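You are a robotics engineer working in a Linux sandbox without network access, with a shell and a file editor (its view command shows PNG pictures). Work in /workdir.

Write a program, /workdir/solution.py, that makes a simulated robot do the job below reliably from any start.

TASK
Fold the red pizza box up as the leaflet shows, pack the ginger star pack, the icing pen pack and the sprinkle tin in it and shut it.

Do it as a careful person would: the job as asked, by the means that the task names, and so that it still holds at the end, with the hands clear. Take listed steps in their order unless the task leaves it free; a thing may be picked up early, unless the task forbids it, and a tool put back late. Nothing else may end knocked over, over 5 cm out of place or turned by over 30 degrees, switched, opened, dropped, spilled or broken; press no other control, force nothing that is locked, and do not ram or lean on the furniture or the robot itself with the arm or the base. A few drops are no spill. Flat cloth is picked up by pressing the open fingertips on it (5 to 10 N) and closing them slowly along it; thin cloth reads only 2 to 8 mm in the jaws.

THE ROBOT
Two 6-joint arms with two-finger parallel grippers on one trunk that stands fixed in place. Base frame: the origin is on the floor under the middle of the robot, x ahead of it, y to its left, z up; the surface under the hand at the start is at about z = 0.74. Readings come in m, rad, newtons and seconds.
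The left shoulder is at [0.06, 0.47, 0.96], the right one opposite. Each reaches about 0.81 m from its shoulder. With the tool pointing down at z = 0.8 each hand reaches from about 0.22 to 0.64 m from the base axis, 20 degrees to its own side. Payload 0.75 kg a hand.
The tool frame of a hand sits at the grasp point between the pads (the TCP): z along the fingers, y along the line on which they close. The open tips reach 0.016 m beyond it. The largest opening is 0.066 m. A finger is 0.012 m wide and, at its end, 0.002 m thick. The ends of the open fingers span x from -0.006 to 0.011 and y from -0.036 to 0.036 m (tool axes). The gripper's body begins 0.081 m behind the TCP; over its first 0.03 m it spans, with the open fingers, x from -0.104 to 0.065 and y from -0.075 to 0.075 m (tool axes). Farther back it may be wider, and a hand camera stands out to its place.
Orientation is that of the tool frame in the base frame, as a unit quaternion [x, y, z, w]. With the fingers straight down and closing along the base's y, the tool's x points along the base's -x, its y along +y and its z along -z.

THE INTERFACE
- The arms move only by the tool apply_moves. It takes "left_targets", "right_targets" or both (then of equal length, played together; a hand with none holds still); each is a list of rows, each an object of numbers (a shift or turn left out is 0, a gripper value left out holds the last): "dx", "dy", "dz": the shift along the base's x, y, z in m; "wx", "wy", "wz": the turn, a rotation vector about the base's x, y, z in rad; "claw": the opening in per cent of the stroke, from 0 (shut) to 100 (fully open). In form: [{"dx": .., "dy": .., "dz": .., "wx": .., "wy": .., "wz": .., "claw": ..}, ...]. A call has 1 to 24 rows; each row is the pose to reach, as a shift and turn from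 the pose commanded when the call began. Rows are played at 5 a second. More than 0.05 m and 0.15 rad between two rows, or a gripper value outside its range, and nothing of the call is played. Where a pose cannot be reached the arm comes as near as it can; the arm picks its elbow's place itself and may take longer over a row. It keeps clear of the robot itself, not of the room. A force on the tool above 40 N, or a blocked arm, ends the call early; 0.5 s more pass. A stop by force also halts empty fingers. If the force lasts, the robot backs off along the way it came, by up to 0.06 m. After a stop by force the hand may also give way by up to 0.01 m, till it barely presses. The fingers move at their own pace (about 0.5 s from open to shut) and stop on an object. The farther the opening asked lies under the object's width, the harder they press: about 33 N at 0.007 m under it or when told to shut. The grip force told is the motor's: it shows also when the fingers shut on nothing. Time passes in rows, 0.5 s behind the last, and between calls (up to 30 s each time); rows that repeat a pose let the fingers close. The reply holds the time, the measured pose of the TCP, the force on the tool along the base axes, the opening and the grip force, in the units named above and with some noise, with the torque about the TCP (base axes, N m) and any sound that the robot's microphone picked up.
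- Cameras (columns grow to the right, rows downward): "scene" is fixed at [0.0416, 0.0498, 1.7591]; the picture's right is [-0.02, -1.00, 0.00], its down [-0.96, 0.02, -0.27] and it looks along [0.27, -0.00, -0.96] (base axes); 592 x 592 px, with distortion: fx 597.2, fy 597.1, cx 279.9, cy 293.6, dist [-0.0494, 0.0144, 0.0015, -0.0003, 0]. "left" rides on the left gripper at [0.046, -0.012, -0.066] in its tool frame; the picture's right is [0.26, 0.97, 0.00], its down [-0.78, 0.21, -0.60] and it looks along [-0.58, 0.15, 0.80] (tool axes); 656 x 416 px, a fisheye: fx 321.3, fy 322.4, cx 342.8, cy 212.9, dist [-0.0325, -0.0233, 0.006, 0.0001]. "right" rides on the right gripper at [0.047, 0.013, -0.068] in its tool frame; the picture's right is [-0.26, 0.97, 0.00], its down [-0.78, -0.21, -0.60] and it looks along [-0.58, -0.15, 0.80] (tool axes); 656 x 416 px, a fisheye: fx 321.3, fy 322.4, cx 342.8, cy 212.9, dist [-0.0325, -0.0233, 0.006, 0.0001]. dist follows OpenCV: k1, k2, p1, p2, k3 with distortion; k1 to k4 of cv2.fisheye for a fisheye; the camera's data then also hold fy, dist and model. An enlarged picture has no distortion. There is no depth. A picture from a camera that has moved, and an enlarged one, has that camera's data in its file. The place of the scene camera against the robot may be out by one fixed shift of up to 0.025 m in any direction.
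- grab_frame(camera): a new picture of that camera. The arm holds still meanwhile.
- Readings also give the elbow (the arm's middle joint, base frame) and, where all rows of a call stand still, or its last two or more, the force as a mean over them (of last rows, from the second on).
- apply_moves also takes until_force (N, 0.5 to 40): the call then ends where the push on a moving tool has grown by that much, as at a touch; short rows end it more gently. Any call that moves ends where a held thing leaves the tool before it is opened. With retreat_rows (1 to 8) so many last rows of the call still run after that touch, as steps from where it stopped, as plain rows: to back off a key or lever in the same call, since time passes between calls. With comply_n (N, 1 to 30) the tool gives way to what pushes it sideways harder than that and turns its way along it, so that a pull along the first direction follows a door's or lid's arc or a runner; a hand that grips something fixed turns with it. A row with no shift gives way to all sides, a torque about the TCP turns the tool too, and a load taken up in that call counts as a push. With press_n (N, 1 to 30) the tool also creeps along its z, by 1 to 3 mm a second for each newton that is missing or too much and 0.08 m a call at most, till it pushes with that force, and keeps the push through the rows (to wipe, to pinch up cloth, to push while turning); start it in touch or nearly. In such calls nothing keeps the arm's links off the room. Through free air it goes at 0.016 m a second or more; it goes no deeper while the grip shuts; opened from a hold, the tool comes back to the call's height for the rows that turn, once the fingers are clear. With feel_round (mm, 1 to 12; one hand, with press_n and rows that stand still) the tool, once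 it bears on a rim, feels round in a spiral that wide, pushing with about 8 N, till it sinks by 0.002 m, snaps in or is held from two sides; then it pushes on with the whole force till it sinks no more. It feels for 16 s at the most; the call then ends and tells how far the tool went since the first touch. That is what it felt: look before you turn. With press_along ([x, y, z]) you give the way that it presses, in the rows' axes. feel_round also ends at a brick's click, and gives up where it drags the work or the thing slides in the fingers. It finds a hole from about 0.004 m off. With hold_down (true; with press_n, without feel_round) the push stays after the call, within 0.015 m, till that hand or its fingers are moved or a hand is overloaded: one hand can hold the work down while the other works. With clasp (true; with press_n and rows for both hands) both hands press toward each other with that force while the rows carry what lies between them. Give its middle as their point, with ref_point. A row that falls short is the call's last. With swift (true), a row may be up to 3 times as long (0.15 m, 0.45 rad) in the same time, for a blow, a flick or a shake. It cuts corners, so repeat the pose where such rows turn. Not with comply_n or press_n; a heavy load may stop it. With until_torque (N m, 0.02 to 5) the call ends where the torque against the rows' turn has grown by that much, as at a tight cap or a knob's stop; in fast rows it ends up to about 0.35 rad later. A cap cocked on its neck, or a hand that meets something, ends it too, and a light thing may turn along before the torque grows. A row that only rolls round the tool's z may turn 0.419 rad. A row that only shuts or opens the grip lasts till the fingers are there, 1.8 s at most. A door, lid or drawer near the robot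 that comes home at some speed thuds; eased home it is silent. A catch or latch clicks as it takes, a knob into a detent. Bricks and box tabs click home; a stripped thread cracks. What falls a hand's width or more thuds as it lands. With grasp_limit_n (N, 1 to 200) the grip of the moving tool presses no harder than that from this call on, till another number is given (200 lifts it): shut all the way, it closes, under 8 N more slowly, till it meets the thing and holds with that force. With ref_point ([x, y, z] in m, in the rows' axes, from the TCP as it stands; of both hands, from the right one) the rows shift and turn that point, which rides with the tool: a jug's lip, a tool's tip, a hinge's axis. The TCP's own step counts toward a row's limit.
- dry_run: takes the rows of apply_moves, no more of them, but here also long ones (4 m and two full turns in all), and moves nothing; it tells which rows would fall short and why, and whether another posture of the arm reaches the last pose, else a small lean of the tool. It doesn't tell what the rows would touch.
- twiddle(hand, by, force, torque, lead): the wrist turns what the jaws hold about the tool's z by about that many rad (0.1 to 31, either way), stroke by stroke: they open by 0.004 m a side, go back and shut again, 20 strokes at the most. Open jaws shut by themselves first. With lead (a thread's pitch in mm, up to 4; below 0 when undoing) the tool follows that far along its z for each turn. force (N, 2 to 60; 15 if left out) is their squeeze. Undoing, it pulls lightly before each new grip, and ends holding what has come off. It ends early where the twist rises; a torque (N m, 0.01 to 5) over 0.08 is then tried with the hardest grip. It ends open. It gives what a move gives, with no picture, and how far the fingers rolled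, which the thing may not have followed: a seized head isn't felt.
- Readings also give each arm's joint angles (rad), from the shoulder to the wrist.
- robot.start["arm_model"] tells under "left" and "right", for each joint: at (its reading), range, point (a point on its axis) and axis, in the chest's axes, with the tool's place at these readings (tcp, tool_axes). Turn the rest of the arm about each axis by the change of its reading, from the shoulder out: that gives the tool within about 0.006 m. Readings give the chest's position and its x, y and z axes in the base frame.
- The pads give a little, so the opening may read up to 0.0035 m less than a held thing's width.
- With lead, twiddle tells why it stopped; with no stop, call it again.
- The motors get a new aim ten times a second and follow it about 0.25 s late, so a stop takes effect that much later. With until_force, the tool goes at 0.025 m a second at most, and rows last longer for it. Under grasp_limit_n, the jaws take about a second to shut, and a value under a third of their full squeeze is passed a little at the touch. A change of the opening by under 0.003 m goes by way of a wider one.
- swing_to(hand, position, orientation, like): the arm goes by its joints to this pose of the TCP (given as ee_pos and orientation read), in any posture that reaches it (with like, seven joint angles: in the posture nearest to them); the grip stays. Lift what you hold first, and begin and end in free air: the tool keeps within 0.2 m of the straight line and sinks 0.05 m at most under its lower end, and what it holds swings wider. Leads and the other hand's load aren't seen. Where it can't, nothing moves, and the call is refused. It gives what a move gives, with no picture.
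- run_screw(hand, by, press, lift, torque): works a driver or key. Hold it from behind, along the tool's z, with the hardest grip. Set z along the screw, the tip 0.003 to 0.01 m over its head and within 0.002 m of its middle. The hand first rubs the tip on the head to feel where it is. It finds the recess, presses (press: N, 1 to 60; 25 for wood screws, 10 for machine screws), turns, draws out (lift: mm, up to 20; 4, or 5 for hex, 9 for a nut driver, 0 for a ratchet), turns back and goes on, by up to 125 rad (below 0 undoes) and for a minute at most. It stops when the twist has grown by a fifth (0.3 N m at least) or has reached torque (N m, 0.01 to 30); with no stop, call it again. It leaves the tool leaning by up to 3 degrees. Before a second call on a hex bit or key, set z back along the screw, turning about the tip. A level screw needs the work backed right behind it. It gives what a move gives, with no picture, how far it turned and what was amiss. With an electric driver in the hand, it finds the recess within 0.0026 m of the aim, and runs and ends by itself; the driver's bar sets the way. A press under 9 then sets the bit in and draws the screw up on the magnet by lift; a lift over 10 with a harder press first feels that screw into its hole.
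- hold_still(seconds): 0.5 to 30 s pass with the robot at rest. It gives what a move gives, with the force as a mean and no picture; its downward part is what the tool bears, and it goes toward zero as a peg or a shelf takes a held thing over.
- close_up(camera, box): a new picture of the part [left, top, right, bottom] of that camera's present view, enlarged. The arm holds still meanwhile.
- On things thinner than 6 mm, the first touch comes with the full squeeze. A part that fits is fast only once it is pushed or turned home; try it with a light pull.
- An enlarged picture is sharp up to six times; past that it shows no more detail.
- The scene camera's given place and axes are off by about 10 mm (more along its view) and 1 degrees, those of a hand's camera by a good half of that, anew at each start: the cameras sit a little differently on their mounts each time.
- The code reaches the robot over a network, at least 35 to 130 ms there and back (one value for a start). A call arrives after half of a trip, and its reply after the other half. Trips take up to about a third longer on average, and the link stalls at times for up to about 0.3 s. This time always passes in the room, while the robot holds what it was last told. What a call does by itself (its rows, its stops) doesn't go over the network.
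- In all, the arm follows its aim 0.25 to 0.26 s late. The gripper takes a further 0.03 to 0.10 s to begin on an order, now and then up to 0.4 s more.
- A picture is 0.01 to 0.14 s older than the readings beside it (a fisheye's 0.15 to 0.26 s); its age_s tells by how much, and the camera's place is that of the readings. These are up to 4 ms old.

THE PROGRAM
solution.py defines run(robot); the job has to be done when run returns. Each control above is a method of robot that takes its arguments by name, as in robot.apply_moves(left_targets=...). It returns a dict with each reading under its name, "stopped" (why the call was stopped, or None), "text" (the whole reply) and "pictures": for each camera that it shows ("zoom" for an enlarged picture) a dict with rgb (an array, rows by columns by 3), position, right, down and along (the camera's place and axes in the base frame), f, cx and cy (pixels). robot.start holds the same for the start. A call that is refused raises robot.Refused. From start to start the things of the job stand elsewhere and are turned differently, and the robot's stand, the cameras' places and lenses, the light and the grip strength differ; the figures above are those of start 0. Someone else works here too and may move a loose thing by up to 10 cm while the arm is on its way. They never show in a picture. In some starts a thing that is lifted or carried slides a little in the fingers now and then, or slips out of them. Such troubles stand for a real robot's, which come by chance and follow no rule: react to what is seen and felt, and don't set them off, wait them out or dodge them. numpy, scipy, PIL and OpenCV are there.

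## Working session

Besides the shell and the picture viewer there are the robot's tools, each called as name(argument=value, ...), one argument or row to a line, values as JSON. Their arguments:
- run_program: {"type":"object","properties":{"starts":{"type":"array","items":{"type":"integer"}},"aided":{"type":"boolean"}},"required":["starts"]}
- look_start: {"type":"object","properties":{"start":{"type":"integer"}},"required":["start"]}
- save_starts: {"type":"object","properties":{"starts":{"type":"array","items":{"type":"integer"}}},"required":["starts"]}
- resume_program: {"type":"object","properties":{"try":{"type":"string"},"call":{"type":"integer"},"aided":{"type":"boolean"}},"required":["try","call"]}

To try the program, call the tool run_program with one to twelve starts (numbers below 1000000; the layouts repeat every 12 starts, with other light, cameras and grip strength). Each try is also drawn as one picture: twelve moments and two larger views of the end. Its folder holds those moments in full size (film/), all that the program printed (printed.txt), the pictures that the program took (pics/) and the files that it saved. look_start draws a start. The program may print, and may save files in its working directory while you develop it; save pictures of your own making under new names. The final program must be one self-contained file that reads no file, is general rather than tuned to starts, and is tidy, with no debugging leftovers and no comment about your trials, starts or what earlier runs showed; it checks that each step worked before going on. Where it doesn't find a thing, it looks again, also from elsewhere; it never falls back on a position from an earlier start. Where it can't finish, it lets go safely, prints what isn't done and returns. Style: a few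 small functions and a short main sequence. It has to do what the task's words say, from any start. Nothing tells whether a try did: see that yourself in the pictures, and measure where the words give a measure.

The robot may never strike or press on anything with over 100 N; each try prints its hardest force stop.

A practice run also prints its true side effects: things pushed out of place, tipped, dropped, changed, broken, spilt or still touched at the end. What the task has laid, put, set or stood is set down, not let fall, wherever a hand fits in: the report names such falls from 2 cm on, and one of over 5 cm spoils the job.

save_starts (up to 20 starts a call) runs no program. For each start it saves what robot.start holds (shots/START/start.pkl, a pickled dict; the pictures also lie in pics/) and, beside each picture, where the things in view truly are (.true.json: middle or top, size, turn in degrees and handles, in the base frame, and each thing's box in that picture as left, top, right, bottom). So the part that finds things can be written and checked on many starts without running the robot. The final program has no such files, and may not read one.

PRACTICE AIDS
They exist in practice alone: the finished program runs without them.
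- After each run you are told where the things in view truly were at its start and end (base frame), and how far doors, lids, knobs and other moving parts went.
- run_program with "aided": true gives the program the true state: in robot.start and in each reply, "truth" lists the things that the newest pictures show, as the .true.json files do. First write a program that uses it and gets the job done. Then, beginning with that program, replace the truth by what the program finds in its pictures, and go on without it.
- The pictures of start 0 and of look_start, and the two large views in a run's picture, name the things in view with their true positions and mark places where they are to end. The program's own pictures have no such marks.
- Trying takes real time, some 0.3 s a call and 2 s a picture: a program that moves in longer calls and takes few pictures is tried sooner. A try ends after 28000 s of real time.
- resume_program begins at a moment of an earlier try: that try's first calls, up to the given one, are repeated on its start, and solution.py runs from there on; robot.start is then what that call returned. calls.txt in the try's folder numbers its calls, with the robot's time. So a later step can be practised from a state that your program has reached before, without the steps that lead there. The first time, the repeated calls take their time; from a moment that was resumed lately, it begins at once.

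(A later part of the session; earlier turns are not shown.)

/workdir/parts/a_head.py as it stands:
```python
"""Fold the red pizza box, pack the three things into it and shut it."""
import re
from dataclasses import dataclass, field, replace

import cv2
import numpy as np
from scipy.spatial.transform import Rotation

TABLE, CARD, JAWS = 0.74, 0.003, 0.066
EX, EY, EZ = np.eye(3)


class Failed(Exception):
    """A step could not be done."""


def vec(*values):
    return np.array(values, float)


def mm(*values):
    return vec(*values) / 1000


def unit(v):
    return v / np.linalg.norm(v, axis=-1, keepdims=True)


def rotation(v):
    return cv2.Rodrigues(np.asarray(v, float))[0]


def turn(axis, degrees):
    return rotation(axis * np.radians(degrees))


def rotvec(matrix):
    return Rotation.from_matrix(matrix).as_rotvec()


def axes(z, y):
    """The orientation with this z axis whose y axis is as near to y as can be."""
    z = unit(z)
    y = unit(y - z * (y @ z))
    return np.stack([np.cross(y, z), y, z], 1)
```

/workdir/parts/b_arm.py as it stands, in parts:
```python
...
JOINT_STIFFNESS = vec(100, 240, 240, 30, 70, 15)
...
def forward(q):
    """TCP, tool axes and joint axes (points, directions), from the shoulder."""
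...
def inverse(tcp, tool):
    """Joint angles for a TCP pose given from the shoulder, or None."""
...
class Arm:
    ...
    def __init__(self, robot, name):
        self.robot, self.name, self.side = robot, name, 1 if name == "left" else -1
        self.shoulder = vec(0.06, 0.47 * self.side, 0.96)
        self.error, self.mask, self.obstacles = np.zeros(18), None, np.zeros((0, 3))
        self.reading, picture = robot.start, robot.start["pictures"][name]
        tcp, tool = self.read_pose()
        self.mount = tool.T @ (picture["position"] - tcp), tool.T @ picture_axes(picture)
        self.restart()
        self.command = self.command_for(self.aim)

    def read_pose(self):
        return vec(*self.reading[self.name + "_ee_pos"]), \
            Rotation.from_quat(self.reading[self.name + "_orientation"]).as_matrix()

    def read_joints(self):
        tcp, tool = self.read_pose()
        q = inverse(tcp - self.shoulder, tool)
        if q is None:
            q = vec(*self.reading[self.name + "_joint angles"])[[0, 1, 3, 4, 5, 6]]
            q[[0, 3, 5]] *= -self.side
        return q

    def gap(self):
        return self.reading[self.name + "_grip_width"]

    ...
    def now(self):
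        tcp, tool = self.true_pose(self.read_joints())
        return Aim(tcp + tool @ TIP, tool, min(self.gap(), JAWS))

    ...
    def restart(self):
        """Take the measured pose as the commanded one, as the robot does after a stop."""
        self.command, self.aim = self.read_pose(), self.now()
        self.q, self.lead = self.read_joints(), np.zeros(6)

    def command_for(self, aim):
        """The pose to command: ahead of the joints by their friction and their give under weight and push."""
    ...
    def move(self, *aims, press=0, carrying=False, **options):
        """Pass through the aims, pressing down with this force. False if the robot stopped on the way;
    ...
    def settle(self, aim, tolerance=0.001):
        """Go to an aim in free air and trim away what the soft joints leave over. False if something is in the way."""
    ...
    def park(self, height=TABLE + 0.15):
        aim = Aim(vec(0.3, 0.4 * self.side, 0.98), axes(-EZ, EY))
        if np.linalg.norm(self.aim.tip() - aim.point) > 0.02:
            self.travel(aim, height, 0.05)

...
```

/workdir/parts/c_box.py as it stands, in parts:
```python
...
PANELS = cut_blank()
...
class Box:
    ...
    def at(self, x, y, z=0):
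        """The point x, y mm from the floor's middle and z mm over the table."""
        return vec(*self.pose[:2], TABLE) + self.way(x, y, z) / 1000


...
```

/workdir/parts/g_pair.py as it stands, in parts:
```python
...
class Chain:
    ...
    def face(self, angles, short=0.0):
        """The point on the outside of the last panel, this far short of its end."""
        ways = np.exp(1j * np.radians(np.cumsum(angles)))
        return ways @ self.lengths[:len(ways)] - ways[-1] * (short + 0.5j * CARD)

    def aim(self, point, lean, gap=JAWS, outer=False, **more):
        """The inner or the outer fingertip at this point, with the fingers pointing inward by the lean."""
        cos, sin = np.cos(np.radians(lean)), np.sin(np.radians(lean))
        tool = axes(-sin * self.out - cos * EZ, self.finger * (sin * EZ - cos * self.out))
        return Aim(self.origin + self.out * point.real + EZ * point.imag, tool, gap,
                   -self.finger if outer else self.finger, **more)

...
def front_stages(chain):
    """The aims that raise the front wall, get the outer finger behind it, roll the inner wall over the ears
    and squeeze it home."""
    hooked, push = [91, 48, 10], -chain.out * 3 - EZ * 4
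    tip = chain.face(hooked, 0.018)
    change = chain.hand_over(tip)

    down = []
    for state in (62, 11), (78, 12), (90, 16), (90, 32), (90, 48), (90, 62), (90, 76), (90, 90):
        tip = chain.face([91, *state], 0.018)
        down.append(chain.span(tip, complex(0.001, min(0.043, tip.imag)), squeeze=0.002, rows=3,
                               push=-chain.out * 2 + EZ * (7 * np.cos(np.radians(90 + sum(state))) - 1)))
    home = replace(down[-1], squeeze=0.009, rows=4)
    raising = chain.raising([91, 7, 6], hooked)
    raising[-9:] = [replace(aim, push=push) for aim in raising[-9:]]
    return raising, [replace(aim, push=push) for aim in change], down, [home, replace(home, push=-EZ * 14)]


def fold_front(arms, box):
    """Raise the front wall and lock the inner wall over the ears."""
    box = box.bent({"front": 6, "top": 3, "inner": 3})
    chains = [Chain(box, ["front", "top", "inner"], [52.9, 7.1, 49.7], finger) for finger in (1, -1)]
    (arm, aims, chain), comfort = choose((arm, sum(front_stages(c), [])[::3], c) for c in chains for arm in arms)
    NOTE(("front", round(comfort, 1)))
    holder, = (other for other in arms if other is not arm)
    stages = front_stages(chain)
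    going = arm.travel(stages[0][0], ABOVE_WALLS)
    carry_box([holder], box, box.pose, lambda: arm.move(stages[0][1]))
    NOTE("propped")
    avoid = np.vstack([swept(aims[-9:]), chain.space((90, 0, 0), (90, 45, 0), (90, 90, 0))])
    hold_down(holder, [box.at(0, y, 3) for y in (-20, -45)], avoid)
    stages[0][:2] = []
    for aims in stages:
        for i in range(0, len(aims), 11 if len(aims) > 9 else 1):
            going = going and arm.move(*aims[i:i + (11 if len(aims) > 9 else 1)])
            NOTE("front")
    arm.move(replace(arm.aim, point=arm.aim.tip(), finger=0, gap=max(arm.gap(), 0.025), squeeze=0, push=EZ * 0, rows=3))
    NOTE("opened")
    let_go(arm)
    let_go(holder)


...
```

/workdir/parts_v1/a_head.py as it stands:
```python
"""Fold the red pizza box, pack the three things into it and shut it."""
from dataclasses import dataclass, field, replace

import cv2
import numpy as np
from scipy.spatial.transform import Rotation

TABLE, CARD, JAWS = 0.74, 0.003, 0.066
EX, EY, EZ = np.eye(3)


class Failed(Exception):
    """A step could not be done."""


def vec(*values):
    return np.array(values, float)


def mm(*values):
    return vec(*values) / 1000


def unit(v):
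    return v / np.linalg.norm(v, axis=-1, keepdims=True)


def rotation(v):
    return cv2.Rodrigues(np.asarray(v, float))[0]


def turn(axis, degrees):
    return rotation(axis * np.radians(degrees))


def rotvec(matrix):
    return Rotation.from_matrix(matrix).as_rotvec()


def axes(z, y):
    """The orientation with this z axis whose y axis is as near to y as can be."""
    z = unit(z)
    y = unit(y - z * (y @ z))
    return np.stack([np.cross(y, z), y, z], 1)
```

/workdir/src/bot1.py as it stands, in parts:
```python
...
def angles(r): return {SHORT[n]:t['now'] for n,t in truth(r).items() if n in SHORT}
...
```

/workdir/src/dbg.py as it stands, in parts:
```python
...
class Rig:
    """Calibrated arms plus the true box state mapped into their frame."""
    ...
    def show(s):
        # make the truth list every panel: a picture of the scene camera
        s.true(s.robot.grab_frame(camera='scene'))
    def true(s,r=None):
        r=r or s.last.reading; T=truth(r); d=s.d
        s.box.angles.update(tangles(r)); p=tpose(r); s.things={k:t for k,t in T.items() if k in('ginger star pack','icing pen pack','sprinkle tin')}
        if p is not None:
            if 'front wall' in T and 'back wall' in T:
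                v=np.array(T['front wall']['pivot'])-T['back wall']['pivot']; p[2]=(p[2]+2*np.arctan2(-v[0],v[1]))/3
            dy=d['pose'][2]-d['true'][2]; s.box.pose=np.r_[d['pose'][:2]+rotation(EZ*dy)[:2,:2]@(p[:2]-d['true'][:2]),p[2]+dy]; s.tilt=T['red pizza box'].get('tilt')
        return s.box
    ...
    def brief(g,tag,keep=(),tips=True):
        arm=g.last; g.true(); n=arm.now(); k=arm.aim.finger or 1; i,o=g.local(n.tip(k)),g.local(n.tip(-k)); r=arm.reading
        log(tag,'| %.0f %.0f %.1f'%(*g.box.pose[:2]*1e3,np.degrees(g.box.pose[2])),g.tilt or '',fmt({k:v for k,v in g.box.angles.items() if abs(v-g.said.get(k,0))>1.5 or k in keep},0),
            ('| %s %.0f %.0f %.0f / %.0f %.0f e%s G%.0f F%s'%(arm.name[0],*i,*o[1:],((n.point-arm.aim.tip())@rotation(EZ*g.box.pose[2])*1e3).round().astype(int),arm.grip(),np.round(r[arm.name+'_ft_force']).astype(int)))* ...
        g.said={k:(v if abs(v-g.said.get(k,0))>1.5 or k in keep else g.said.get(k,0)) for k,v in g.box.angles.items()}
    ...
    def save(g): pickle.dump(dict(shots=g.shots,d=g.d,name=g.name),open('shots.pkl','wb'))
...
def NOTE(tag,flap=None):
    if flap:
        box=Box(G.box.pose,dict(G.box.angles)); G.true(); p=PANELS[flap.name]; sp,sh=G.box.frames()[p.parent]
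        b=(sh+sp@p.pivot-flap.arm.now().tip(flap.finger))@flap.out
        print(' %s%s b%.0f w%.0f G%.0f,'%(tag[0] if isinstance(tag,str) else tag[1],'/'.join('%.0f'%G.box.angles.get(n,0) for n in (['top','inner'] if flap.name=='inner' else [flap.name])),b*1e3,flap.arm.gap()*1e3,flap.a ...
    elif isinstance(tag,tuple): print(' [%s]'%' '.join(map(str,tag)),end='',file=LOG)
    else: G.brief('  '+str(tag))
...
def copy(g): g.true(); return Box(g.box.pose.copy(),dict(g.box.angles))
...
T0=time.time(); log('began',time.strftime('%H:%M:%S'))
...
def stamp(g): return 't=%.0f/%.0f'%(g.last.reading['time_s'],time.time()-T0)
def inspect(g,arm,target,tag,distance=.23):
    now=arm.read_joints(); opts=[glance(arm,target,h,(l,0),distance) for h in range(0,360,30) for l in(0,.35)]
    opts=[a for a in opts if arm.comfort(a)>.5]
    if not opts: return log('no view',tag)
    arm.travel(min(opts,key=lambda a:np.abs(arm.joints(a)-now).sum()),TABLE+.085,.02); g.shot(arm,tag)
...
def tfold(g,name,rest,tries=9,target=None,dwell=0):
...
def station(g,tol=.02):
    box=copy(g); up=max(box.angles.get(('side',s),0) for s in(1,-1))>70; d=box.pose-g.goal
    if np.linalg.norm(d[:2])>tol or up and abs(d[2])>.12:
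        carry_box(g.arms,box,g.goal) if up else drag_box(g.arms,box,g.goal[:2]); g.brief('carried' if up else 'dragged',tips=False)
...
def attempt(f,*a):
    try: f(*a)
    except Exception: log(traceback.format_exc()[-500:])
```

run_program(
  starts=[9,10],
  aided=true,
)

```text
start 9: the program ran to its end; ended at 485 s after 231 calls; force stops 2, the hardest at 42 N; side effects: none; picture: runs/045_start9/film.png
truly, at the start (base frame, m): red pizza box middle [0.419, 0.004, 0.741], turned -177.0 degrees; ginger star pack middle [0.592, 0.305, 0.753], turned -8.0 degrees; red pizza box inside top [0.419, 0.002, 0.743], turned -177.0 degrees; icing pen pack middle [0.437, 0.298, 0.75], turned -64.0 degrees; sprinkle tin middle [0.333, 0.263, 0.753], turned -107.0 degrees; red pizza box right back ear middle [0.317, -0.115, 0.741], turned to 0.0 degrees (shut 90.0, open 0.0); red pizza box right side middle [0.311, -0.002, 0.741], turned to -0.0 degrees (shut 90.0, open 0.0); red pizza box back wall middle [0.425, -0.109, 0.741], turned to -0.0 degrees (shut 90.0, open 0.0); red pizza box inner wall middle [0.409, 0.176, 0.741], turned to -0.0 degrees (shut 90.0, open 0.0); red pizza box right lid wing middle [0.334, -0.226, 0.741], turned to 0.0 degrees (shut 90.0, open 0.0); red pizza box right front ear middle [0.305, 0.11, 0.741], turned to -0.0 degrees (shut 90.0, open 0.0); red pizza box lid middle [0.431, -0.217, 0.741], turned to 0.0 degrees (shut 90.0, open 0.0); red pizza box wall top middle [0.411, 0.147, 0.741], turned to -0.0 degrees (shut 90.0, open 0.0); red pizza box front wall middle [0.412, 0.117, 0.741], turned to -0.0 degrees (shut 90.0, open 0.0); red pizza box left back ear middle [0.533, -0.103, 0.741], turned to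 0.0 degrees (shut 90.0, open 0.0); red pizza box left side middle [0.527, 0.01, 0.741], turned to -0.0 degrees (shut 90.0, open 0.0)
truly, at the end (base frame, m): red pizza box middle [0.443, -0.003, 0.742], turned -177.0 degrees; ginger star pack middle [0.592, 0.305, 0.753], turned -8.0 degrees; red pizza box inside top [0.443, -0.005, 0.743], turned -177.0 degrees; icing pen pack middle [0.437, 0.298, 0.75], turned -64.0 degrees; sprinkle tin middle [0.333, 0.263, 0.753], turned -107.0 degrees; red pizza box lid flap middle [0.461, -0.328, 0.742], turned to 0.7 degrees (shut 90.0, open 0.0); red pizza box right lid wing middle [0.358, -0.233, 0.742], turned to 0.7 degrees (shut 90.0, open 0.0); red pizza box lid middle [0.455, -0.224, 0.741], turned to 0.1 degrees (shut 90.0, open 0.0); red pizza box inner wall middle [0.433, 0.169, 0.742], turned to 0.0 degrees (shut 90.0, open 0.0); red pizza box right back ear middle [0.341, -0.122, 0.742], turned to 0.0 degrees (shut 90.0, open 0.0); red pizza box wall top middle [0.435, 0.139, 0.742], turned to 0.4 degrees (shut 90.0, open 0.0); red pizza box right front ear middle [0.329, 0.103, 0.742], turned to 0.4 degrees (shut 90.0, open 0.0); red pizza box left lid wing middle [0.553, -0.222, 0.742], turned to 0.2 degrees (shut 90.0, open 0.0); red pizza box back wall middle [0.449, -0.117, 0.742], turned to -0.2 degrees (shut 90.0, open 0.0); red pizza box front wall middle [0.437, 0.11, 0.742], turned to 0.1 degrees (shut 90.0, open 0.0)
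truly, parts that move: red pizza box right back ear turns from 90 (shut) to 0 (open) degrees: 0 at the start, 0 to 0 on the way, 0 at the end; red pizza box right side turns from 90 (shut) to 0 (open) degrees: -0 at the start, -0 to 0.2 on the way, 0.2 at the end; red pizza box back wall turns from 90 (shut) to 0 (open) degrees: -0 at the start, -0.4 to -0 on the way, -0.2 at the end; red pizza box inner wall turns from 90 (shut) to 0 (open) degrees: -0 at the start, -0 to -0 on the way, 0 at the end; red pizza box right lid wing turns from 90 (shut) to 0 (open) degrees: 0 at the start, 0 to 0.7 on the way, 0.7 at the end; red pizza box right front ear turns from 90 (shut) to 0 (open) degrees: -0 at the start, -0 to 0.4 on the way, 0.4 at the end; red pizza box lid turns from 90 (shut) to 0 (open) degrees: 0 at the start, 0 to 0.1 on the way, 0.1 at the end; red pizza box wall top turns from 90 (shut) to 0 (open) degrees: -0 at the start, -0 to 0.4 on the way, 0.4 at the end

start 10: the program ran to its end; ended at 473 s after 228 calls; force stops 2, the hardest at 43 N; side effects: none; picture: runs/045_start10/film.png
truly, at the start (base frame, m): red pizza box middle [0.398, -0.049, 0.741], turned -174.0 degrees; ginger star pack middle [0.539, 0.25, 0.753], turned 175.0 degrees; red pizza box inside top [0.398, -0.05, 0.743], turned -174.0 degrees; icing pen pack middle [0.408, 0.267, 0.75], turned -91.0 degrees; sprinkle tin middle [0.32, 0.227, 0.753], turned 15.0 degrees; red pizza box right side middle [0.291, -0.06, 0.741], turned to -0.0 degrees (shut 90.0, open 0.0); red pizza box front wall middle [0.387, 0.064, 0.741], turned to -0.0 degrees (shut 90.0, open 0.0); red pizza box right front ear middle [0.279, 0.052, 0.741], turned to -0.0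 degrees (shut 90.0, open 0.0); red pizza box back wall middle [0.41, -0.161, 0.741], turned to -0.0 degrees (shut 90.0, open 0.0); red pizza box right back ear middle [0.302, -0.172, 0.741], turned to 0.0 degrees (shut 90.0, open 0.0); red pizza box wall top middle [0.384, 0.094, 0.741], turned to -0.0 degrees (shut 90.0, open 0.0); red pizza box left side middle [0.506, -0.038, 0.741], turned to -0.0 degrees (shut 90.0, open 0.0); red pizza box inner wall middle [0.381, 0.123, 0.741], turned to -0.0 degrees (shut 90.0, open 0.0); red pizza box left front ear middle [0.494, 0.074, 0.741], turned to -0.0 degrees (shut 90.0, open 0.0); red pizza box left back ear middle [0.517, -0.15, 0.741], turned to 0.0 degrees (shut 90.0, open 0.0); red pizza box lid middle [0.421, -0.269, 0.741], turned to 0.0 degrees (shut 90.0, open 0.0)
truly, at the end (base frame, m): red pizza box middle [0.414, -0.055, 0.742], turned -175.0 degrees; ginger star pack middle [0.539, 0.25, 0.753], turned 175.0 degrees; red pizza box inside top [0.415, -0.057, 0.743], turned -175.0 degrees; icing pen pack middle [0.408, 0.267, 0.75], turned -91.0 degrees; sprinkle tin middle [0.32, 0.227, 0.753], turned 15.0 degrees; red pizza box right lid wing middle [0.339, -0.288, 0.742], turned to 0.7 degrees (shut 90.0, open 0.0); red pizza box lid flap middle [0.445, -0.379, 0.741], turned to -0.0 degrees (shut 90.0, open 0.0); red pizza box lid middle [0.435, -0.276, 0.741], turned to 0.0 degrees (shut 90.0, open 0.0); red pizza box right back ear middle [0.318, -0.178, 0.742], turned to 0.0 degrees (shut 90.0, open 0.0); red pizza box back wall middle [0.425, -0.168, 0.742], turned to 0.0 degrees (shut 90.0, open 0.0); red pizza box left lid wing middle [0.533, -0.27, 0.742], turned to 0.5 degrees (shut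 90.0, open 0.0); red pizza box inner wall middle [0.398, 0.116, 0.742], turned to 0.7 degrees (shut 90.0, open 0.0); red pizza box wall top middle [0.401, 0.087, 0.742], turned to -0.5 degrees (shut 90.0, open 0.0); red pizza box left back ear middle [0.533, -0.157, 0.742], turned to 0.0 degrees (shut 90.0, open 0.0); red pizza box right side middle [0.307, -0.066, 0.742], turned to 0.0 degrees (shut 90.0, open 0.0); red pizza box right front ear middle [0.296, 0.046, 0.742], turned to 0.1 degrees (shut 90.0, open 0.0)
truly, parts that move: red pizza box right side turns from 90 (shut) to 0 (open) degrees: -0 at the start, -0 to -0 on the way, 0 at the end; red pizza box front wall turns from 90 (shut) to 0 (open) degrees: -0 at the start, -0.3 to 0.1 on the way, -0.1 at the end; red pizza box right front ear turns from 90 (shut) to 0 (open) degrees: -0 at the start, -0 to 0.1 on the way, 0.1 at the end; red pizza box back wall turns from 90 (shut) to 0 (open) degrees: -0 at the start, -0.3 to -0 on the way, 0 at the end; red pizza box right back ear turns from 90 (shut) to 0 (open) degrees: 0 at the start, 0 to 0 on the way, 0 at the end; red pizza box wall top turns from 90 (shut) to 0 (open) degrees: -0 at the start, -0.6 to -0 on the way, -0.5 at the end; red pizza box left side turns from 90 (shut) to 0 (open) degrees: -0 at the start, -0 to 0.1 on the way, 0.1 at the end; red pizza box inner wall turns from 90 (shut) to 0 (open) degrees: -0 at the start, -0 to 1 on the way, 0.7 at the end
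```

```bash
cd /workdir; cat > tmp/cmdfit.py <<'E'
import pickle,sys,numpy as np
from scipy.optimize import least_squares
exec(open('parts/a_head.py').read()); exec(open('parts/b_arm.py').read())
np.set_printoptions(precision=3,suppress=True,linewidth=200)
def load(f,name):
    rec,start=pickle.load(open(f,'rb')); sh=vec(.06,.47 if name=='left' else -.47,.96)
    d=np.zeros(3); R=np.eye(3); out=[]; tag=''
    def rd(r):
        p=vec(*r[name+'_ee_pos']); T=Rotation.from_quat(r[name+'_orientation']).as_matrix()
        return inverse(p-sh,T),np.r_[r[name+'_ft_force'],r[name+'_ft_torque']],p,T
    for e in rec:
        if isinstance(e,str): tag=e if out and len(out)>20 else ''; continue
        k,r=e
        if name+'_targets' not in k: continue
        row=k[name+'_targets'][-1]; d=d+vec(row['dx'],row['dy'],row['dz']); R=rotation([row['wx'],row['wy'],row['wz']])@R
        out.append((d,R,*rd(r),tag,r['stopped'],k,r))
    return out,rd(start),sh
def grav(q,w):
    tcp,tool,P,D=forward(q); t=np.zeros(6)
    for place,weight,j in((P[2],w[0],2),(P[3],w[1],3),(tcp,w[2],6)): t[:j]+=weight*np.cross(D,place-P)[:j,2]
    t+=np.cross(D,tool@vec(w[3],w[4],0))[:,2]
    t[1]+=np.cross(D[1],rotation(EZ*q[0])@rotation(EY*q[1])@vec(w[5],0,0))[2]
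    return t
def jt(q,W):
    tcp,tool,P,D=forward(q); return np.cross(D,tcp-P)@W[:3]+D@W[3:]
if __name__=='__main__':
  for f in sys.argv[1:]:
    for name in('right','left'):
        out,(q0,W0,p0,T0),sh=load(f,name); free=[o for o in out if o[6]=='']
        print(f,name,len(out),len(free),[o[7] for o in free if o[7]])
        def qc(x,o): return inverse(p0+x[:3]+o[0]-sh,o[1]@rotation(x[3:6])@T0)
        def res(x,S=free): return np.concatenate([qc(x,o)-o[2]-(grav(o[2],x[12:18])-jt(o[2],o[3]))/x[6:12] for o in S])*1e3
        s=least_squares(res,np.r_[0,0,.012,0,0,0,JOINT_STIFFNESS,7.5,5.8,1.4,0,0,0],loss='soft_l1',f_scale=2)
        x=s.x; print('off',x[:6]*1e3,'KP',x[6:12],'w',x[12:],'rms',res(x).reshape(-1,6).std(0))
        print(' slack',np.percentile(np.abs([jt(o[2],o[3])/x[6:12] for o in free]),80,axis=0)*1e3)
        e=np.array([forward(o[2]+(grav(o[2],x[12:18])-jt(o[2],o[3]))/x[6:12])[0]-forward(qc(x,o))[0] for o in free])*1e3; print(' tcp err',e.std(0),abs(e).max(0))
        for o in out[len(free):]:
            est=forward(o[2]+(grav(o[2],x[12:18])-jt(o[2],o[3]))/x[6:12])[0]
            if name=='right' and '9' in f: print('  ',o[6],'meas',o[4],'F',o[3][:3],'est-meas',((est+sh-o[4])*1e3).round(1),'est-track',((est-forward(qc(x,o))[0])*1e3).round(1),(o[7] or '')[:60])
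E
python3 tmp/cmdfit.py runs/045_start9/rec.pkl runs/045_start10/rec.pkl
```

```text
runs/045_start9/rec.pkl right 118 84 []Traceback (most recent call last):
  File "/workdir/tmp/cmdfit.py", line 33, in <module>
    s=least_squares(res,np.r_[0,0,.012,0,0,0,JOINT_STIFFNESS,7.5,5.8,1.4,0,0,0],loss='soft_l1',f_scale=2)
    return func(*args, **kwargs)
    result = trf(vector_fun.fun, vector_fun.jac, x0, f0, J0, lb, ub, ftol, xtol,
                 gtol, max_nfev, x_scale, loss_function, tr_solver,
                 tr_options.copy(), verbose, callback=callback_wrapped)
    return trf_no_bounds(
        fun, jac, x0, f0, J0, ftol, xtol, gtol, max_nfev, x_scale,
        loss_function, tr_solver, tr_options, verbose, callback=callback)
    f_new = fun(x_new)
    self._update_fun()
    ~~~~~~~~~~~~~~~~^^
    self.f = self.fun_wrapped(xp_copy(self.x))
             ~~~~~~~~~~~~~~~~^^^^^^^^^^^^^^^^^
    return np.atleast_1d(self.fun(x))
                         ~~~~~~~~^^^
    return self.f(x, *self.args, **self.kwargs)
           ~~~~~~^^^^^^^^^^^^^^^^^^^^^^^^^^^^^^
  File "/workdir/tmp/cmdfit.py", line 32, in res
    def res(x,S=free): return np.concatenate([qc(x,o)-o[2]-(grav(o[2],x[12:18])-jt(o[2],o[3]))/x[6:12] for o in S])*1e3
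                                              ~~~~~~~^~~~~
TypeError: unsupported operand type(s) for -: 'NoneType' and 'float'
```

```bash
cd /workdir; cat > tmp/c2.py <<'E'
exec(open('tmp/cmdfit.py').read().split("if __name__")[0])
out,(q0,W0,p0,T0),sh=load('runs/045_start9/rec.pkl','right')
for i,o in enumerate(out[:84]):
    print(i,((p0+o[0]-o[4])*1e3).round(0),(rotvec(o[1]@T0@o[5].T)*1e3).round(0),o[3].round(1),[ (k,str(v)[:80]) for k,v in o[9].items() if 'reach' in k or 'short' in k]) if i%4==0 or any('reach' in k for k in o[9]) else 0
print(out[3][9]['text'])
E
python3 tmp/c2.py
```

```text
0 [ 2. -2. -0.] [-11. -38.   8.] [ 5.9  1.5 -0.7 -0.  -0.  -0.1] []
4 [2. 2. 0.] [  8. -44.   5.] [-7.7 -6.9 -2.  -0.   0.1 -0.1] []
8 [ 3. -2. -3.] [ -6. -31. -19.] [ 4.   3.6  0.2 -0.   0.1  0. ] []
12 [ 0.  5. -1.] [38.  9.  8.] [-3.6 -6.2 -1.7 -0.  -0.1  0. ] []
16 [-0.  3. -5.] [28.  9.  9.] [-2.3 -2.3  0.9 -0.  -0.1  0. ] []
20 [-1.  3.  1.] [ 6. -5. 22.] [-6.7 -6.8 -1.4  0.1 -0.  -0.1] []
24 [-3.  1. -1.] [ 36. -24.   1.] [ 4.   4.1  2.1 -0.1 -0.   0. ] []
28 [-1.  4. -2.] [ 18. -43.  -0.] [-3.2 -6.6 -1.2 -0.1  0.   0.1] []
32 [-1. -2.  1.] [  6. -37.  11.] [ 5.8  4.1 -0.3  0.  -0.1 -0.1] []
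36 [ 2.  4. -0.] [ 41. -14.   7.] [-5.8 -5.2 -2.1 -0.1  0.1  0. ] []
40 [ 2. -3.  2.] [ 2. -6. -1.] [ 6.5  3.7 -0.2  0.   0.1 -0.1] []
44 [ 1.  3. -5.] [ -1. -26.  20.] [-5.4 -4.2 -0.3 -0.  -0.  -0. ] []
48 [2. 2. 8.] [ 11. -21.  -7.] [ 1.   0.6 -2.6 -0.   0.1  0. ] []
52 [-2.  3. -2.] [ 18. -37.  15.] [ -7.2 -10.6  -2.1   0.   -0.1  -0.1] []
56 [ 1. -5.  6.] [ 38. -22. -15.] [ 8.6  5.4  1.8 -0.   0.1  0. ] []
60 [ 2. -2. -6.] [12. 14.  9.] [ 0.9  1.2  2.3 -0.1  0.  -0. ] []
64 [-0.  2. -1.] [8. 2. 5.] [ 5.8  1.4 -1.9  0.  -0.   0. ] []
68 [ 3. -1. -6.] [ 26. -34. -14.] [-5.5 -1.9 -0.3  0.  -0.1 -0. ] []
72 [ 1.  6. 10.] [ 53. -12.   9.] [ 1.9  0.8 -2.5 -0.1  0.1  0.1] []
76 [ 3. -1. -1.] [  3. -40.  -2.] [-7.3 -6.1 -3.1  0.  -0.1 -0. ] []
80 [ 2. -2. -4.] [27. -4. -6.] [ 5.6  0.5 -2.2  0.   0.1  0.1] []
time_s: 11.2
left_ee_pos: [0.3025, 0.4014, 0.9957]
left_orientation: [0.0, 1.0, 0.002, -0.002]
left_ft_force: [2.4, -0.6, 0.8]
left_ft_torque: [0.04, 0.04, 0.04]
left_grip_width: 0.0663
left_gripper_force: 0.1
left_joint angles: [0.278, -0.325, 0.0, 2.124, -0.002, 1.347, 0.278]
left_elbow: [0.0232, 0.4798, 1.2632]
right_ee_pos: [0.4009, -0.3312, 0.8937]
right_orientation: [-0.51, 0.822, 0.231, -0.101]
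right_ft_force: [-1.5, 0.6, -3.9]
right_ft_torque: [-0.06, -0.08, -0.05]
right_grip_width: 0.0299
right_gripper_force: 0.2
right_joint angles: [0.195, 0.386, 0.0, 1.698, 0.36, 1.438, -1.033]
right_elbow: [0.2237, -0.4351, 1.2175]
right joints allow a turn about the tool's z of: [4.014, -1.92]
chest position: [-0.0, 0.0001, 0.9601]
chest axes: [[1.0, 0.0, 0.0], [0.0, 1.0, 0.0], [0.0, 0.0, 1.0]]
```

```bash
cd /workdir; sed -i "s/free=\[o for o in out if o\[6\]==''\]/free=[o for o in out if o[6]=='']; nf=len(free); free=[o for o in free if o[2][2]>.85 and o[2][4]>.3]/; s/out\[len(free):\]/out[nf:]/" tmp/cmdfit.py; sed -i "s/loss='soft_l1',f_scale=2)/loss='soft_l1',f_scale=2,x_scale=np.r_[[.001]*3,[.01]*3,JOINT_STIFFNESS*.1,.5,.5,.2,.02,.02,.1])/" tmp/cmdfit.py; python3 tmp/cmdfit.py runs/045_start9/rec.pkl runs/045_start10/rec.pkl 2>&1 | tail -60
```

```text
runs/045_start9/rec.pkl right 118 78 []
off [  0.78    1.975  10.717  21.053 -14.085   0.045] KP [2.165e+02 3.452e+08 2.459e+02 1.628e+02 7.149e+08 1.196e+01] w [-20405526.585        -0.258         9.669        -0.001         0.024   8971450.986] rms [ 5.037 10.404  4.301  3.504  4.063  3.9  ]
 slack [ 2.718  0.    10.096  1.521  0.     5.4  ]
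 tcp err [1.562 1.607 5.283] [ 4.526  4.081 17.188]
   contact meas [ 0.363 -0.254  0.855] F [-3.7 -2.8 -0.2] est-meas [6.2 4.3 9.5] est-track [ 1.  -0.8  4.2] 
   contact meas [ 0.382 -0.2    0.857] F [-4.3 -3.5  1.1] est-meas [ 5.7  4.8 10.5] est-track [ 0.9 -1.8  3.8] 
   contact meas [ 0.382 -0.2    0.778] F [0.9 0.5 2.5] est-meas [2.7 2.6 5.3] est-track [ 2.3 -0.3  3.5] 
   contact meas [ 0.384 -0.2    0.777] F [-6.  -2.9  2.6] est-meas [7.5 4.2 7.8] est-track [0.4 0.7 2. ] 
   contact meas [ 0.384 -0.201  0.776] F [ 3.8  4.1 -3.7] est-meas [2.6 1.3 4.8] est-track [-2.1 -1.9 -7.9] 
   contact meas [ 0.381 -0.201  0.776] F [ 2.   2.6 -4. ] est-meas [3.7 2.3 5.6] est-track [-2.  -2.4 -8.1] 
   contact meas [ 0.385 -0.201  0.778] F [-3.8 -3.2  1.8] est-meas [6.1 5.1 7.7] est-track [ 0.2 -2.3  0.3] 
   contact meas [ 0.38  -0.203  0.759] F [-4.8 -5.3 32.9] est-meas [-1.   0.4  2.6] est-track [ 5.7  1.8 18.7] 
   contact meas [ 0.38  -0.203  0.759] F [-4.4 -5.8 33.9] est-meas [-1.6  0.5  2.5] est-track [ 5.2  2.  18.5] 
   contact meas [ 0.381 -0.2    0.776] F [-0.2 -0.4 -3.9] est-meas [5.1 4.4 6.9] est-track [-2.6 -4.7 -9.1] 
   contact meas [ 0.382 -0.2    0.776] F [-0.7 -0.8 -3.2] est-meas [5.2 4.4 6.9] est-track [-2.3 -4.5 -8.7] 
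   until meas [ 0.383 -0.199  0.759] F [-0.8 -1.1  0.2] est-meas [4.3 4.  5.8] est-track [-2.7 -4.5 20.4] stopped in row 2 (right hand): the force on the tool changed
   until meas [ 0.385 -0.198  0.761] F [ 2.   1.4 -3.9] est-meas [3.6 3.3 5.4] est-track [-6.2 -8.4 12.4] 
   until meas [ 0.388 -0.197  0.784] F [ 4.7  4.3 -2.2] est-meas [1.6 0.9 4.5] est-track [-6.5 -5.1 13.9] 
   until meas [ 0.387 -0.197  0.785] F [ 3.6  2.5 -2.4] est-meas [2.2 2.3 5.3] est-track [-6.2 -4.2 15. ] 
   until meas [ 0.387 -0.197  0.785] F [ 3.3  2.3 -3.5] est-meas [2.7 2.7 5.6] est-track [-5.7 -3.8 15.3] 
   until meas [ 0.382 -0.2    0.777] F [-1.6 -0.2  1.1] est-meas [4.8 3.  6.3] est-track [-1.2 -1.3 25.6] 
   until meas [ 0.385 -0.201  0.777] F [1.3 2.9 1.4] est-meas [3.1 0.7 4.8] est-track [-3.5 -4.7 21.6] 
   until meas [ 0.384 -0.2    0.777] F [ 2.1  1.3 -1.3] est-meas [2.8 2.7 5.4] est-track [-1.2 -6.3 19.5] 
   until meas [ 0.382 -0.201  0.776] F [ 3.4  4.3 -3.1] est-meas [2.6 0.8 4.6] est-track [-5.9 -6.8 13.4] 
   press meas [ 0.386 -0.198  0.759] F [-5.1 -2.8 17.5] est-meas [3.2 1.  4.5] est-track [-1.4 -3.  19.3] 
   press meas [ 0.386 -0.198  0.759] F [-5.7 -2.8 16.5] est-meas [4.  1.3 4.9] est-track [-0.6 -2.7 19.8] 
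   press meas [ 0.383 -0.2    0.766] F [ 0.6  0.4 -3.8] est-meas [4.5 3.7 6. ] est-track [-7.5 -6.2  1.6] 
   press meas [ 0.384 -0.199  0.767] F [ 1.2  1.1 -3.2] est-meas [4.  3.3 5.7] est-track [-7.6 -5.8  2.6] 
   press meas [ 0.384 -0.199  0.767] F [ 0.6  1.6 -3.4] est-meas [4.6 2.8 5.8] est-track [-6.8 -6.2  2.8] 
   press meas [ 0.385 -0.2    0.777] F [ 3.5  2.6 -4.1] est-meas [2.6 2.6 5.3] est-track [-5.9 -4.8  3. ] 
   press meas [ 0.384 -0.201  0.778] F [ 4.   2.  -3.4] est-meas [2.  2.8 5.1] est-track [-3.4 -6.8  4.2] 
   press meas [ 0.383 -0.199  0.777] F [-0.6  1.   2.2] est-meas [4.1 2.1 5.7] est-track [-0.2 -3.7 14.6] 
   press meas [ 0.384 -0.2    0.778] F [-4.9 -3.1  1.7] est-meas [6.9 4.8 7.9] est-track [-2.8 -2.3 13.7] 
   force meas [ 0.394 -0.193  0.759] F [2.  1.1 5. ] est-meas [1.1 1.5 3.8] est-track [ 0.5 -0.4 52.1] stopped in row 10 (right hand): the force on the tool passed
   force meas [ 0.385 -0.199  0.785] F [ 3.9  2.4 -2.3] est-meas [2.  2.4 5.1] est-track [ 0.3 -2.5 48.8] 
   force meas [ 0.384 -0.199  0.785] F [ 3.9  3.1 -2.3] est-meas [2.  1.8 4.9] est-track [-0.6 -3.3 48.7] 
   force meas [ 0.304 -0.399  1.006] F [3.8 1.6 0.7] est-meas [ 0.2 -0.1  8.7] est-track [ 0.9  0.7 61.1] 
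   force meas [ 0.305 -0.4    1.005] F [3.4 0.6 1.2] est-meas [0.1 0.2 8.7] est-track [ 1.1  0.7 60.9] 
runs/045_start9/rec.pkl left 113 74 []
off [  1.495  -0.6     6.755  -8.972 -16.777   1.474] KP [1.227e+02 4.677e+02 2.392e+02 1.685e+02 2.196e+08 1.311e+01] w [-25.059  -0.436   6.959   0.013   0.031   9.999] rms [ 4.625 10.451  4.218  3.253  4.088  3.423]
 slack [4.482 1.806 9.006 1.256 0.    6.254]
 tcp err [1.611 1.565 4.996] [ 6.022  3.634 13.773]
runs/045_start10/rec.pkl right 116 77 []
off [  0.526   1.069  12.545  21.481 -14.103   1.678] KP [     193.386     1017.868      250.071      124.3   35050390.048       14.658] w [-59.849   1.102   6.876   0.017  -0.038  25.289] rms [ 5.248 11.204  4.39   3.588  4.138  4.869]
 slack [3.273 1.011 8.926 2.074 0.    5.473]
 tcp err [1.639 1.604 5.566] [ 4.586  3.459 16.222]
runs/045_start10/rec.pkl left 112 74 []
off [  0.157  -0.442   7.093  -6.018 -13.257  -0.488] KP [   138.557  40501.358    263.191    152.981 158401.349     13.305] w [-1928.063     0.66      5.39     -0.017     0.003  1228.238] rms [4.971 9.631 4.803 3.365 3.947 3.74 ]
 slack [4.567 0.024 9.266 1.62  0.011 6.846]
 tcp err [1.877 1.609 4.827] [ 6.61   3.554 15.005]
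```

```bash
cd /workdir
python3 - <<'E'
import re
s=open('parts/b_arm.py').read()
s=s.replace('''        self.restart()
        self.command = self.command_for(self.aim)

''','''        self.restart()

''')
s=s.replace('''        """Take the measured pose as the commanded one, as the robot does after a stop."""
        self.command, self.aim = self.read_pose(), self.now()
        self.q, self.lead = self.read_joints(), np.zeros(6)
''','''        """Take the measured pose as the aim, as the robot does after a stop."""
        self.aim, self.q, self.lead = self.now(), self.read_joints(), np.zeros(6)
        self.command = self.command_for(self.aim)
''')
s=s.replace('''            slip = re.search(r"row (\\d+).*left the tool", self.reading["stopped"] or "")
''','''            slip = re.search(r"row (\\d+).*left the tool", self.reading["stopped"] or "")
            if slip: NOTE(("slip", slip[1], len(rows)))
''')
open('parts/b_arm.py','w').write(s)
s=open('parts/g_pair.py').read()
s=s.replace('''    for state in (62, 11), (78, 12), (90, 16), (90, 32), (90, 48), (90, 62), (90, 76), (90, 90):
        tip = chain.face([91, *state], 0.018)
''','''    for *state, short in (62, 11, 18), (78, 12, 18), (90, 16, 18), (90, 32, 16), (90, 48, 12), (90, 62, 9), (90, 76, 9), (90, 90, 9):
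        tip = chain.face([91, *state], short / 1000)
''')
s=s.replace('''    return raising, [replace(aim, push=push) for aim in change], down, [home, replace(home, push=-EZ * 14)]''',
'''    return raising, [replace(aim, push=push) for aim in change], down, [home]''')
s=s.replace('''    arm.move(replace(arm.aim, point=arm.aim.tip(), finger=0, gap=max(arm.gap(), 0.025), squeeze=0, push=EZ * 0, rows=3))
    NOTE("opened")''','''    HOME(arm, chain, stages[-1][0])
    arm.move(replace(arm.aim, point=arm.aim.tip(), finger=0, gap=max(arm.gap() + 0.006, 0.02), squeeze=0, push=EZ * 0, rows=3))
    NOTE("opened")''')
open('parts/g_pair.py','w').write(s)
E
cat > src/y10.py <<'E'
def HOME(arm,chain,home):
    def done(): G.true(); return G.box.angles['inner']+G.box.angles['top']>176
    mid=replace(home,point=home.tip(),finger=0)
    def lean(a): return replace(mid,tool=turn(np.cross(EZ,chain.out),a)@mid.tool)
    V={'up6':replace(mid,push=EZ*6),'up12':replace(mid,push=EZ*12),'zero':mid,'lean+':lean(12),'lean-':lean(-12),'zero2':mid,'down':replace(mid,push=-EZ*15),'zero3':mid}
    for k,a in V.items():
        if done(): return
        arm.move(a); NOTE(k)
def run(robot):
    global LID_DWELL
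    g=Rig(robot); g.left.park(); g.goal=vec(.39,-.15,0); station(g); station(g); v=g.name
    LID_DWELL={'9':0,'10':20}.get(v,10)
    for s in (-1,1):
        tfold(g,('side',s),81.5,7,152,9); g.goal=vec(.41,-.15,0); station(g)
    g.goal=vec(.405,-.12,0); attempt(sides,g,150)
    g.goal=vec(.395,-.04,0); station(g); g.right.park(); g.show()
    attempt(ears,g,-1,164)
    attempt(ears,g,1,164); station(g,.015)
    attempt(fold_front,g.arms,copy(g)); g.right.park(); inspect(g,g.left,g.box.at(0,70,30),'front'); g.left.park(); g.show(); g.brief('front '+stamp(g),keep=PANELS,tips=False); g.save()
    if g.box.angles['inner']<75: return
    for n in(('wing',1),('wing',-1)): attempt(tfold,g,n,83,8,155,8)
    attempt(tfold,g,'flap',52 if v=='9' else 72,8)
    station(g,.01); g.right.park(); g.show(); attempt(shut_lid,g.arms,copy(g)); g.right.park(); inspect(g,g.left,g.box.at(0,50,50),'end'); g.brief('end '+stamp(g),keep=PANELS,tips=False); g.save()
E
./mk.sh src/y10.py; cat tmp/dry.py | head -40; timeout 250 python3 tmp/dry.py | tail -5
```

```text
# offline smoke test: python3 tmp/dry.py  (ideal arm; fake box folds by script)
import pickle,numpy as np,os,sys
os.chdir('/workdir/tmp')
src=open('/workdir/solution.py').read(); exec(src)
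class Fake:
    def __init__(s,n):
        s.start=pickle.load(open(f'/workdir/shots/{n}/start.pkl','rb')); s.r=dict(s.start,stopped=None,text='',truth=[]); s.start['truth']=[]; s.n=0
    def apply_moves(s,left_targets=None,right_targets=None,**k):
        s.n+=1
        for nm_,rows in(('left',left_targets),('right',right_targets)):
            if not rows: continue
            assert len(rows)<=24; prev=np.zeros(6)
            for r in rows:
                v=np.array([r[k] for k in('dx','dy','dz','wx','wy','wz')]); assert np.linalg.norm((v-prev)[:3])<.05,(v,prev); assert np.linalg.norm(rotvec(rotation(v[3:])@rotation(prev[3:]).T))<.15; prev=v
            a=G.left if nm_=='left' else G.right; tcp,tool=forward(a.q)[:2]
            s.r=dict(s.r); s.r[nm_+'_ee_pos']=tcp+a.shoulder; s.r[nm_+'_orientation']=Rotation.from_matrix(tool).as_quat(); s.r[nm_+'_grip_width']=r['claw']*.00066; s.r['time_s']+=len(rows)*.2+.5
        return s.r
    def grab_frame(s,camera): return dict(pictures=s.start['pictures'],truth=[])
    def hold_still(s,seconds): return s.r
Fake.Refused=type("Refused",(Exception,),{})
def fake_init(s,robot):
    global G; G=s; s.robot=robot; s.name='x'; s.arms=s.right,s.left=Arm(robot,'right'),Arm(robot,'left'); s.last=s.right; s.shots=[]; s.d={}; s.tilt=0; s.box=Box(vec(.42,0,.05),{'front':0}); s.things={}
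Rig.__init__=fake_init; Rig.true=lambda s,r=None:s.box
def after(name,fx,cls=None):
    f=getattr(cls,name) if cls else globals()[name]
    def w(*a,**k): r=f(*a,**k); fx(*a); return r
    setattr(cls,name,w) if cls else globals().__setitem__(name,w)
def bump(f,*a): n=f.name; G.box.angles[n]=min(G.box.angles.get(n,0)+(20 if not a else 45),84)
after('pinch',bump,Flap); after('bend',bump,Flap)
after('drag_box',lambda a,b,g:G.box.pose.__setitem__(slice(0,2),g)); after('carry_box',lambda a,b,g,*r:G.box.pose.__setitem__(slice(0,3),g))
after('ears',lambda g,e,t:G.box.angles.update({('ear',s,e):85 for s in(1,-1)})); after('sides',lambda g,t:G.box.angles.update({('side',s):88 for s in(1,-1)})); after('fold_front',lambda *a:G.box.angles.update(front=90,top=90,inner=90))
LOOK=lambda arm,box:box.angles.update(back=14)
rb=Fake(9); G0=None; run(rb); print(rb.n,'calls',rb.r['time_s'])Traceback (most recent call last):
  File "/workdir/tmp/dry.py", line 33, in <module>
    rb=Fake(9); G0=None; run(rb); print(rb.n,'calls',rb.r['time_s'])
                         ~~~^^^^
  File "<string>", line 1195, in run
KeyError: 'inner'
```

```bash
cd /workdir; sed -i "s/s.box=Box(vec(.42,0,.05),{'front':0})/s.box=Box(vec(.42,0,.05),{'front':0,'inner':0,'top':0})/" tmp/dry.py; timeout 280 python3 tmp/dry.py | tail -5; grep -c Trace tmp/log.txt
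```

```text
557 calls 1196.099999999999
0
```

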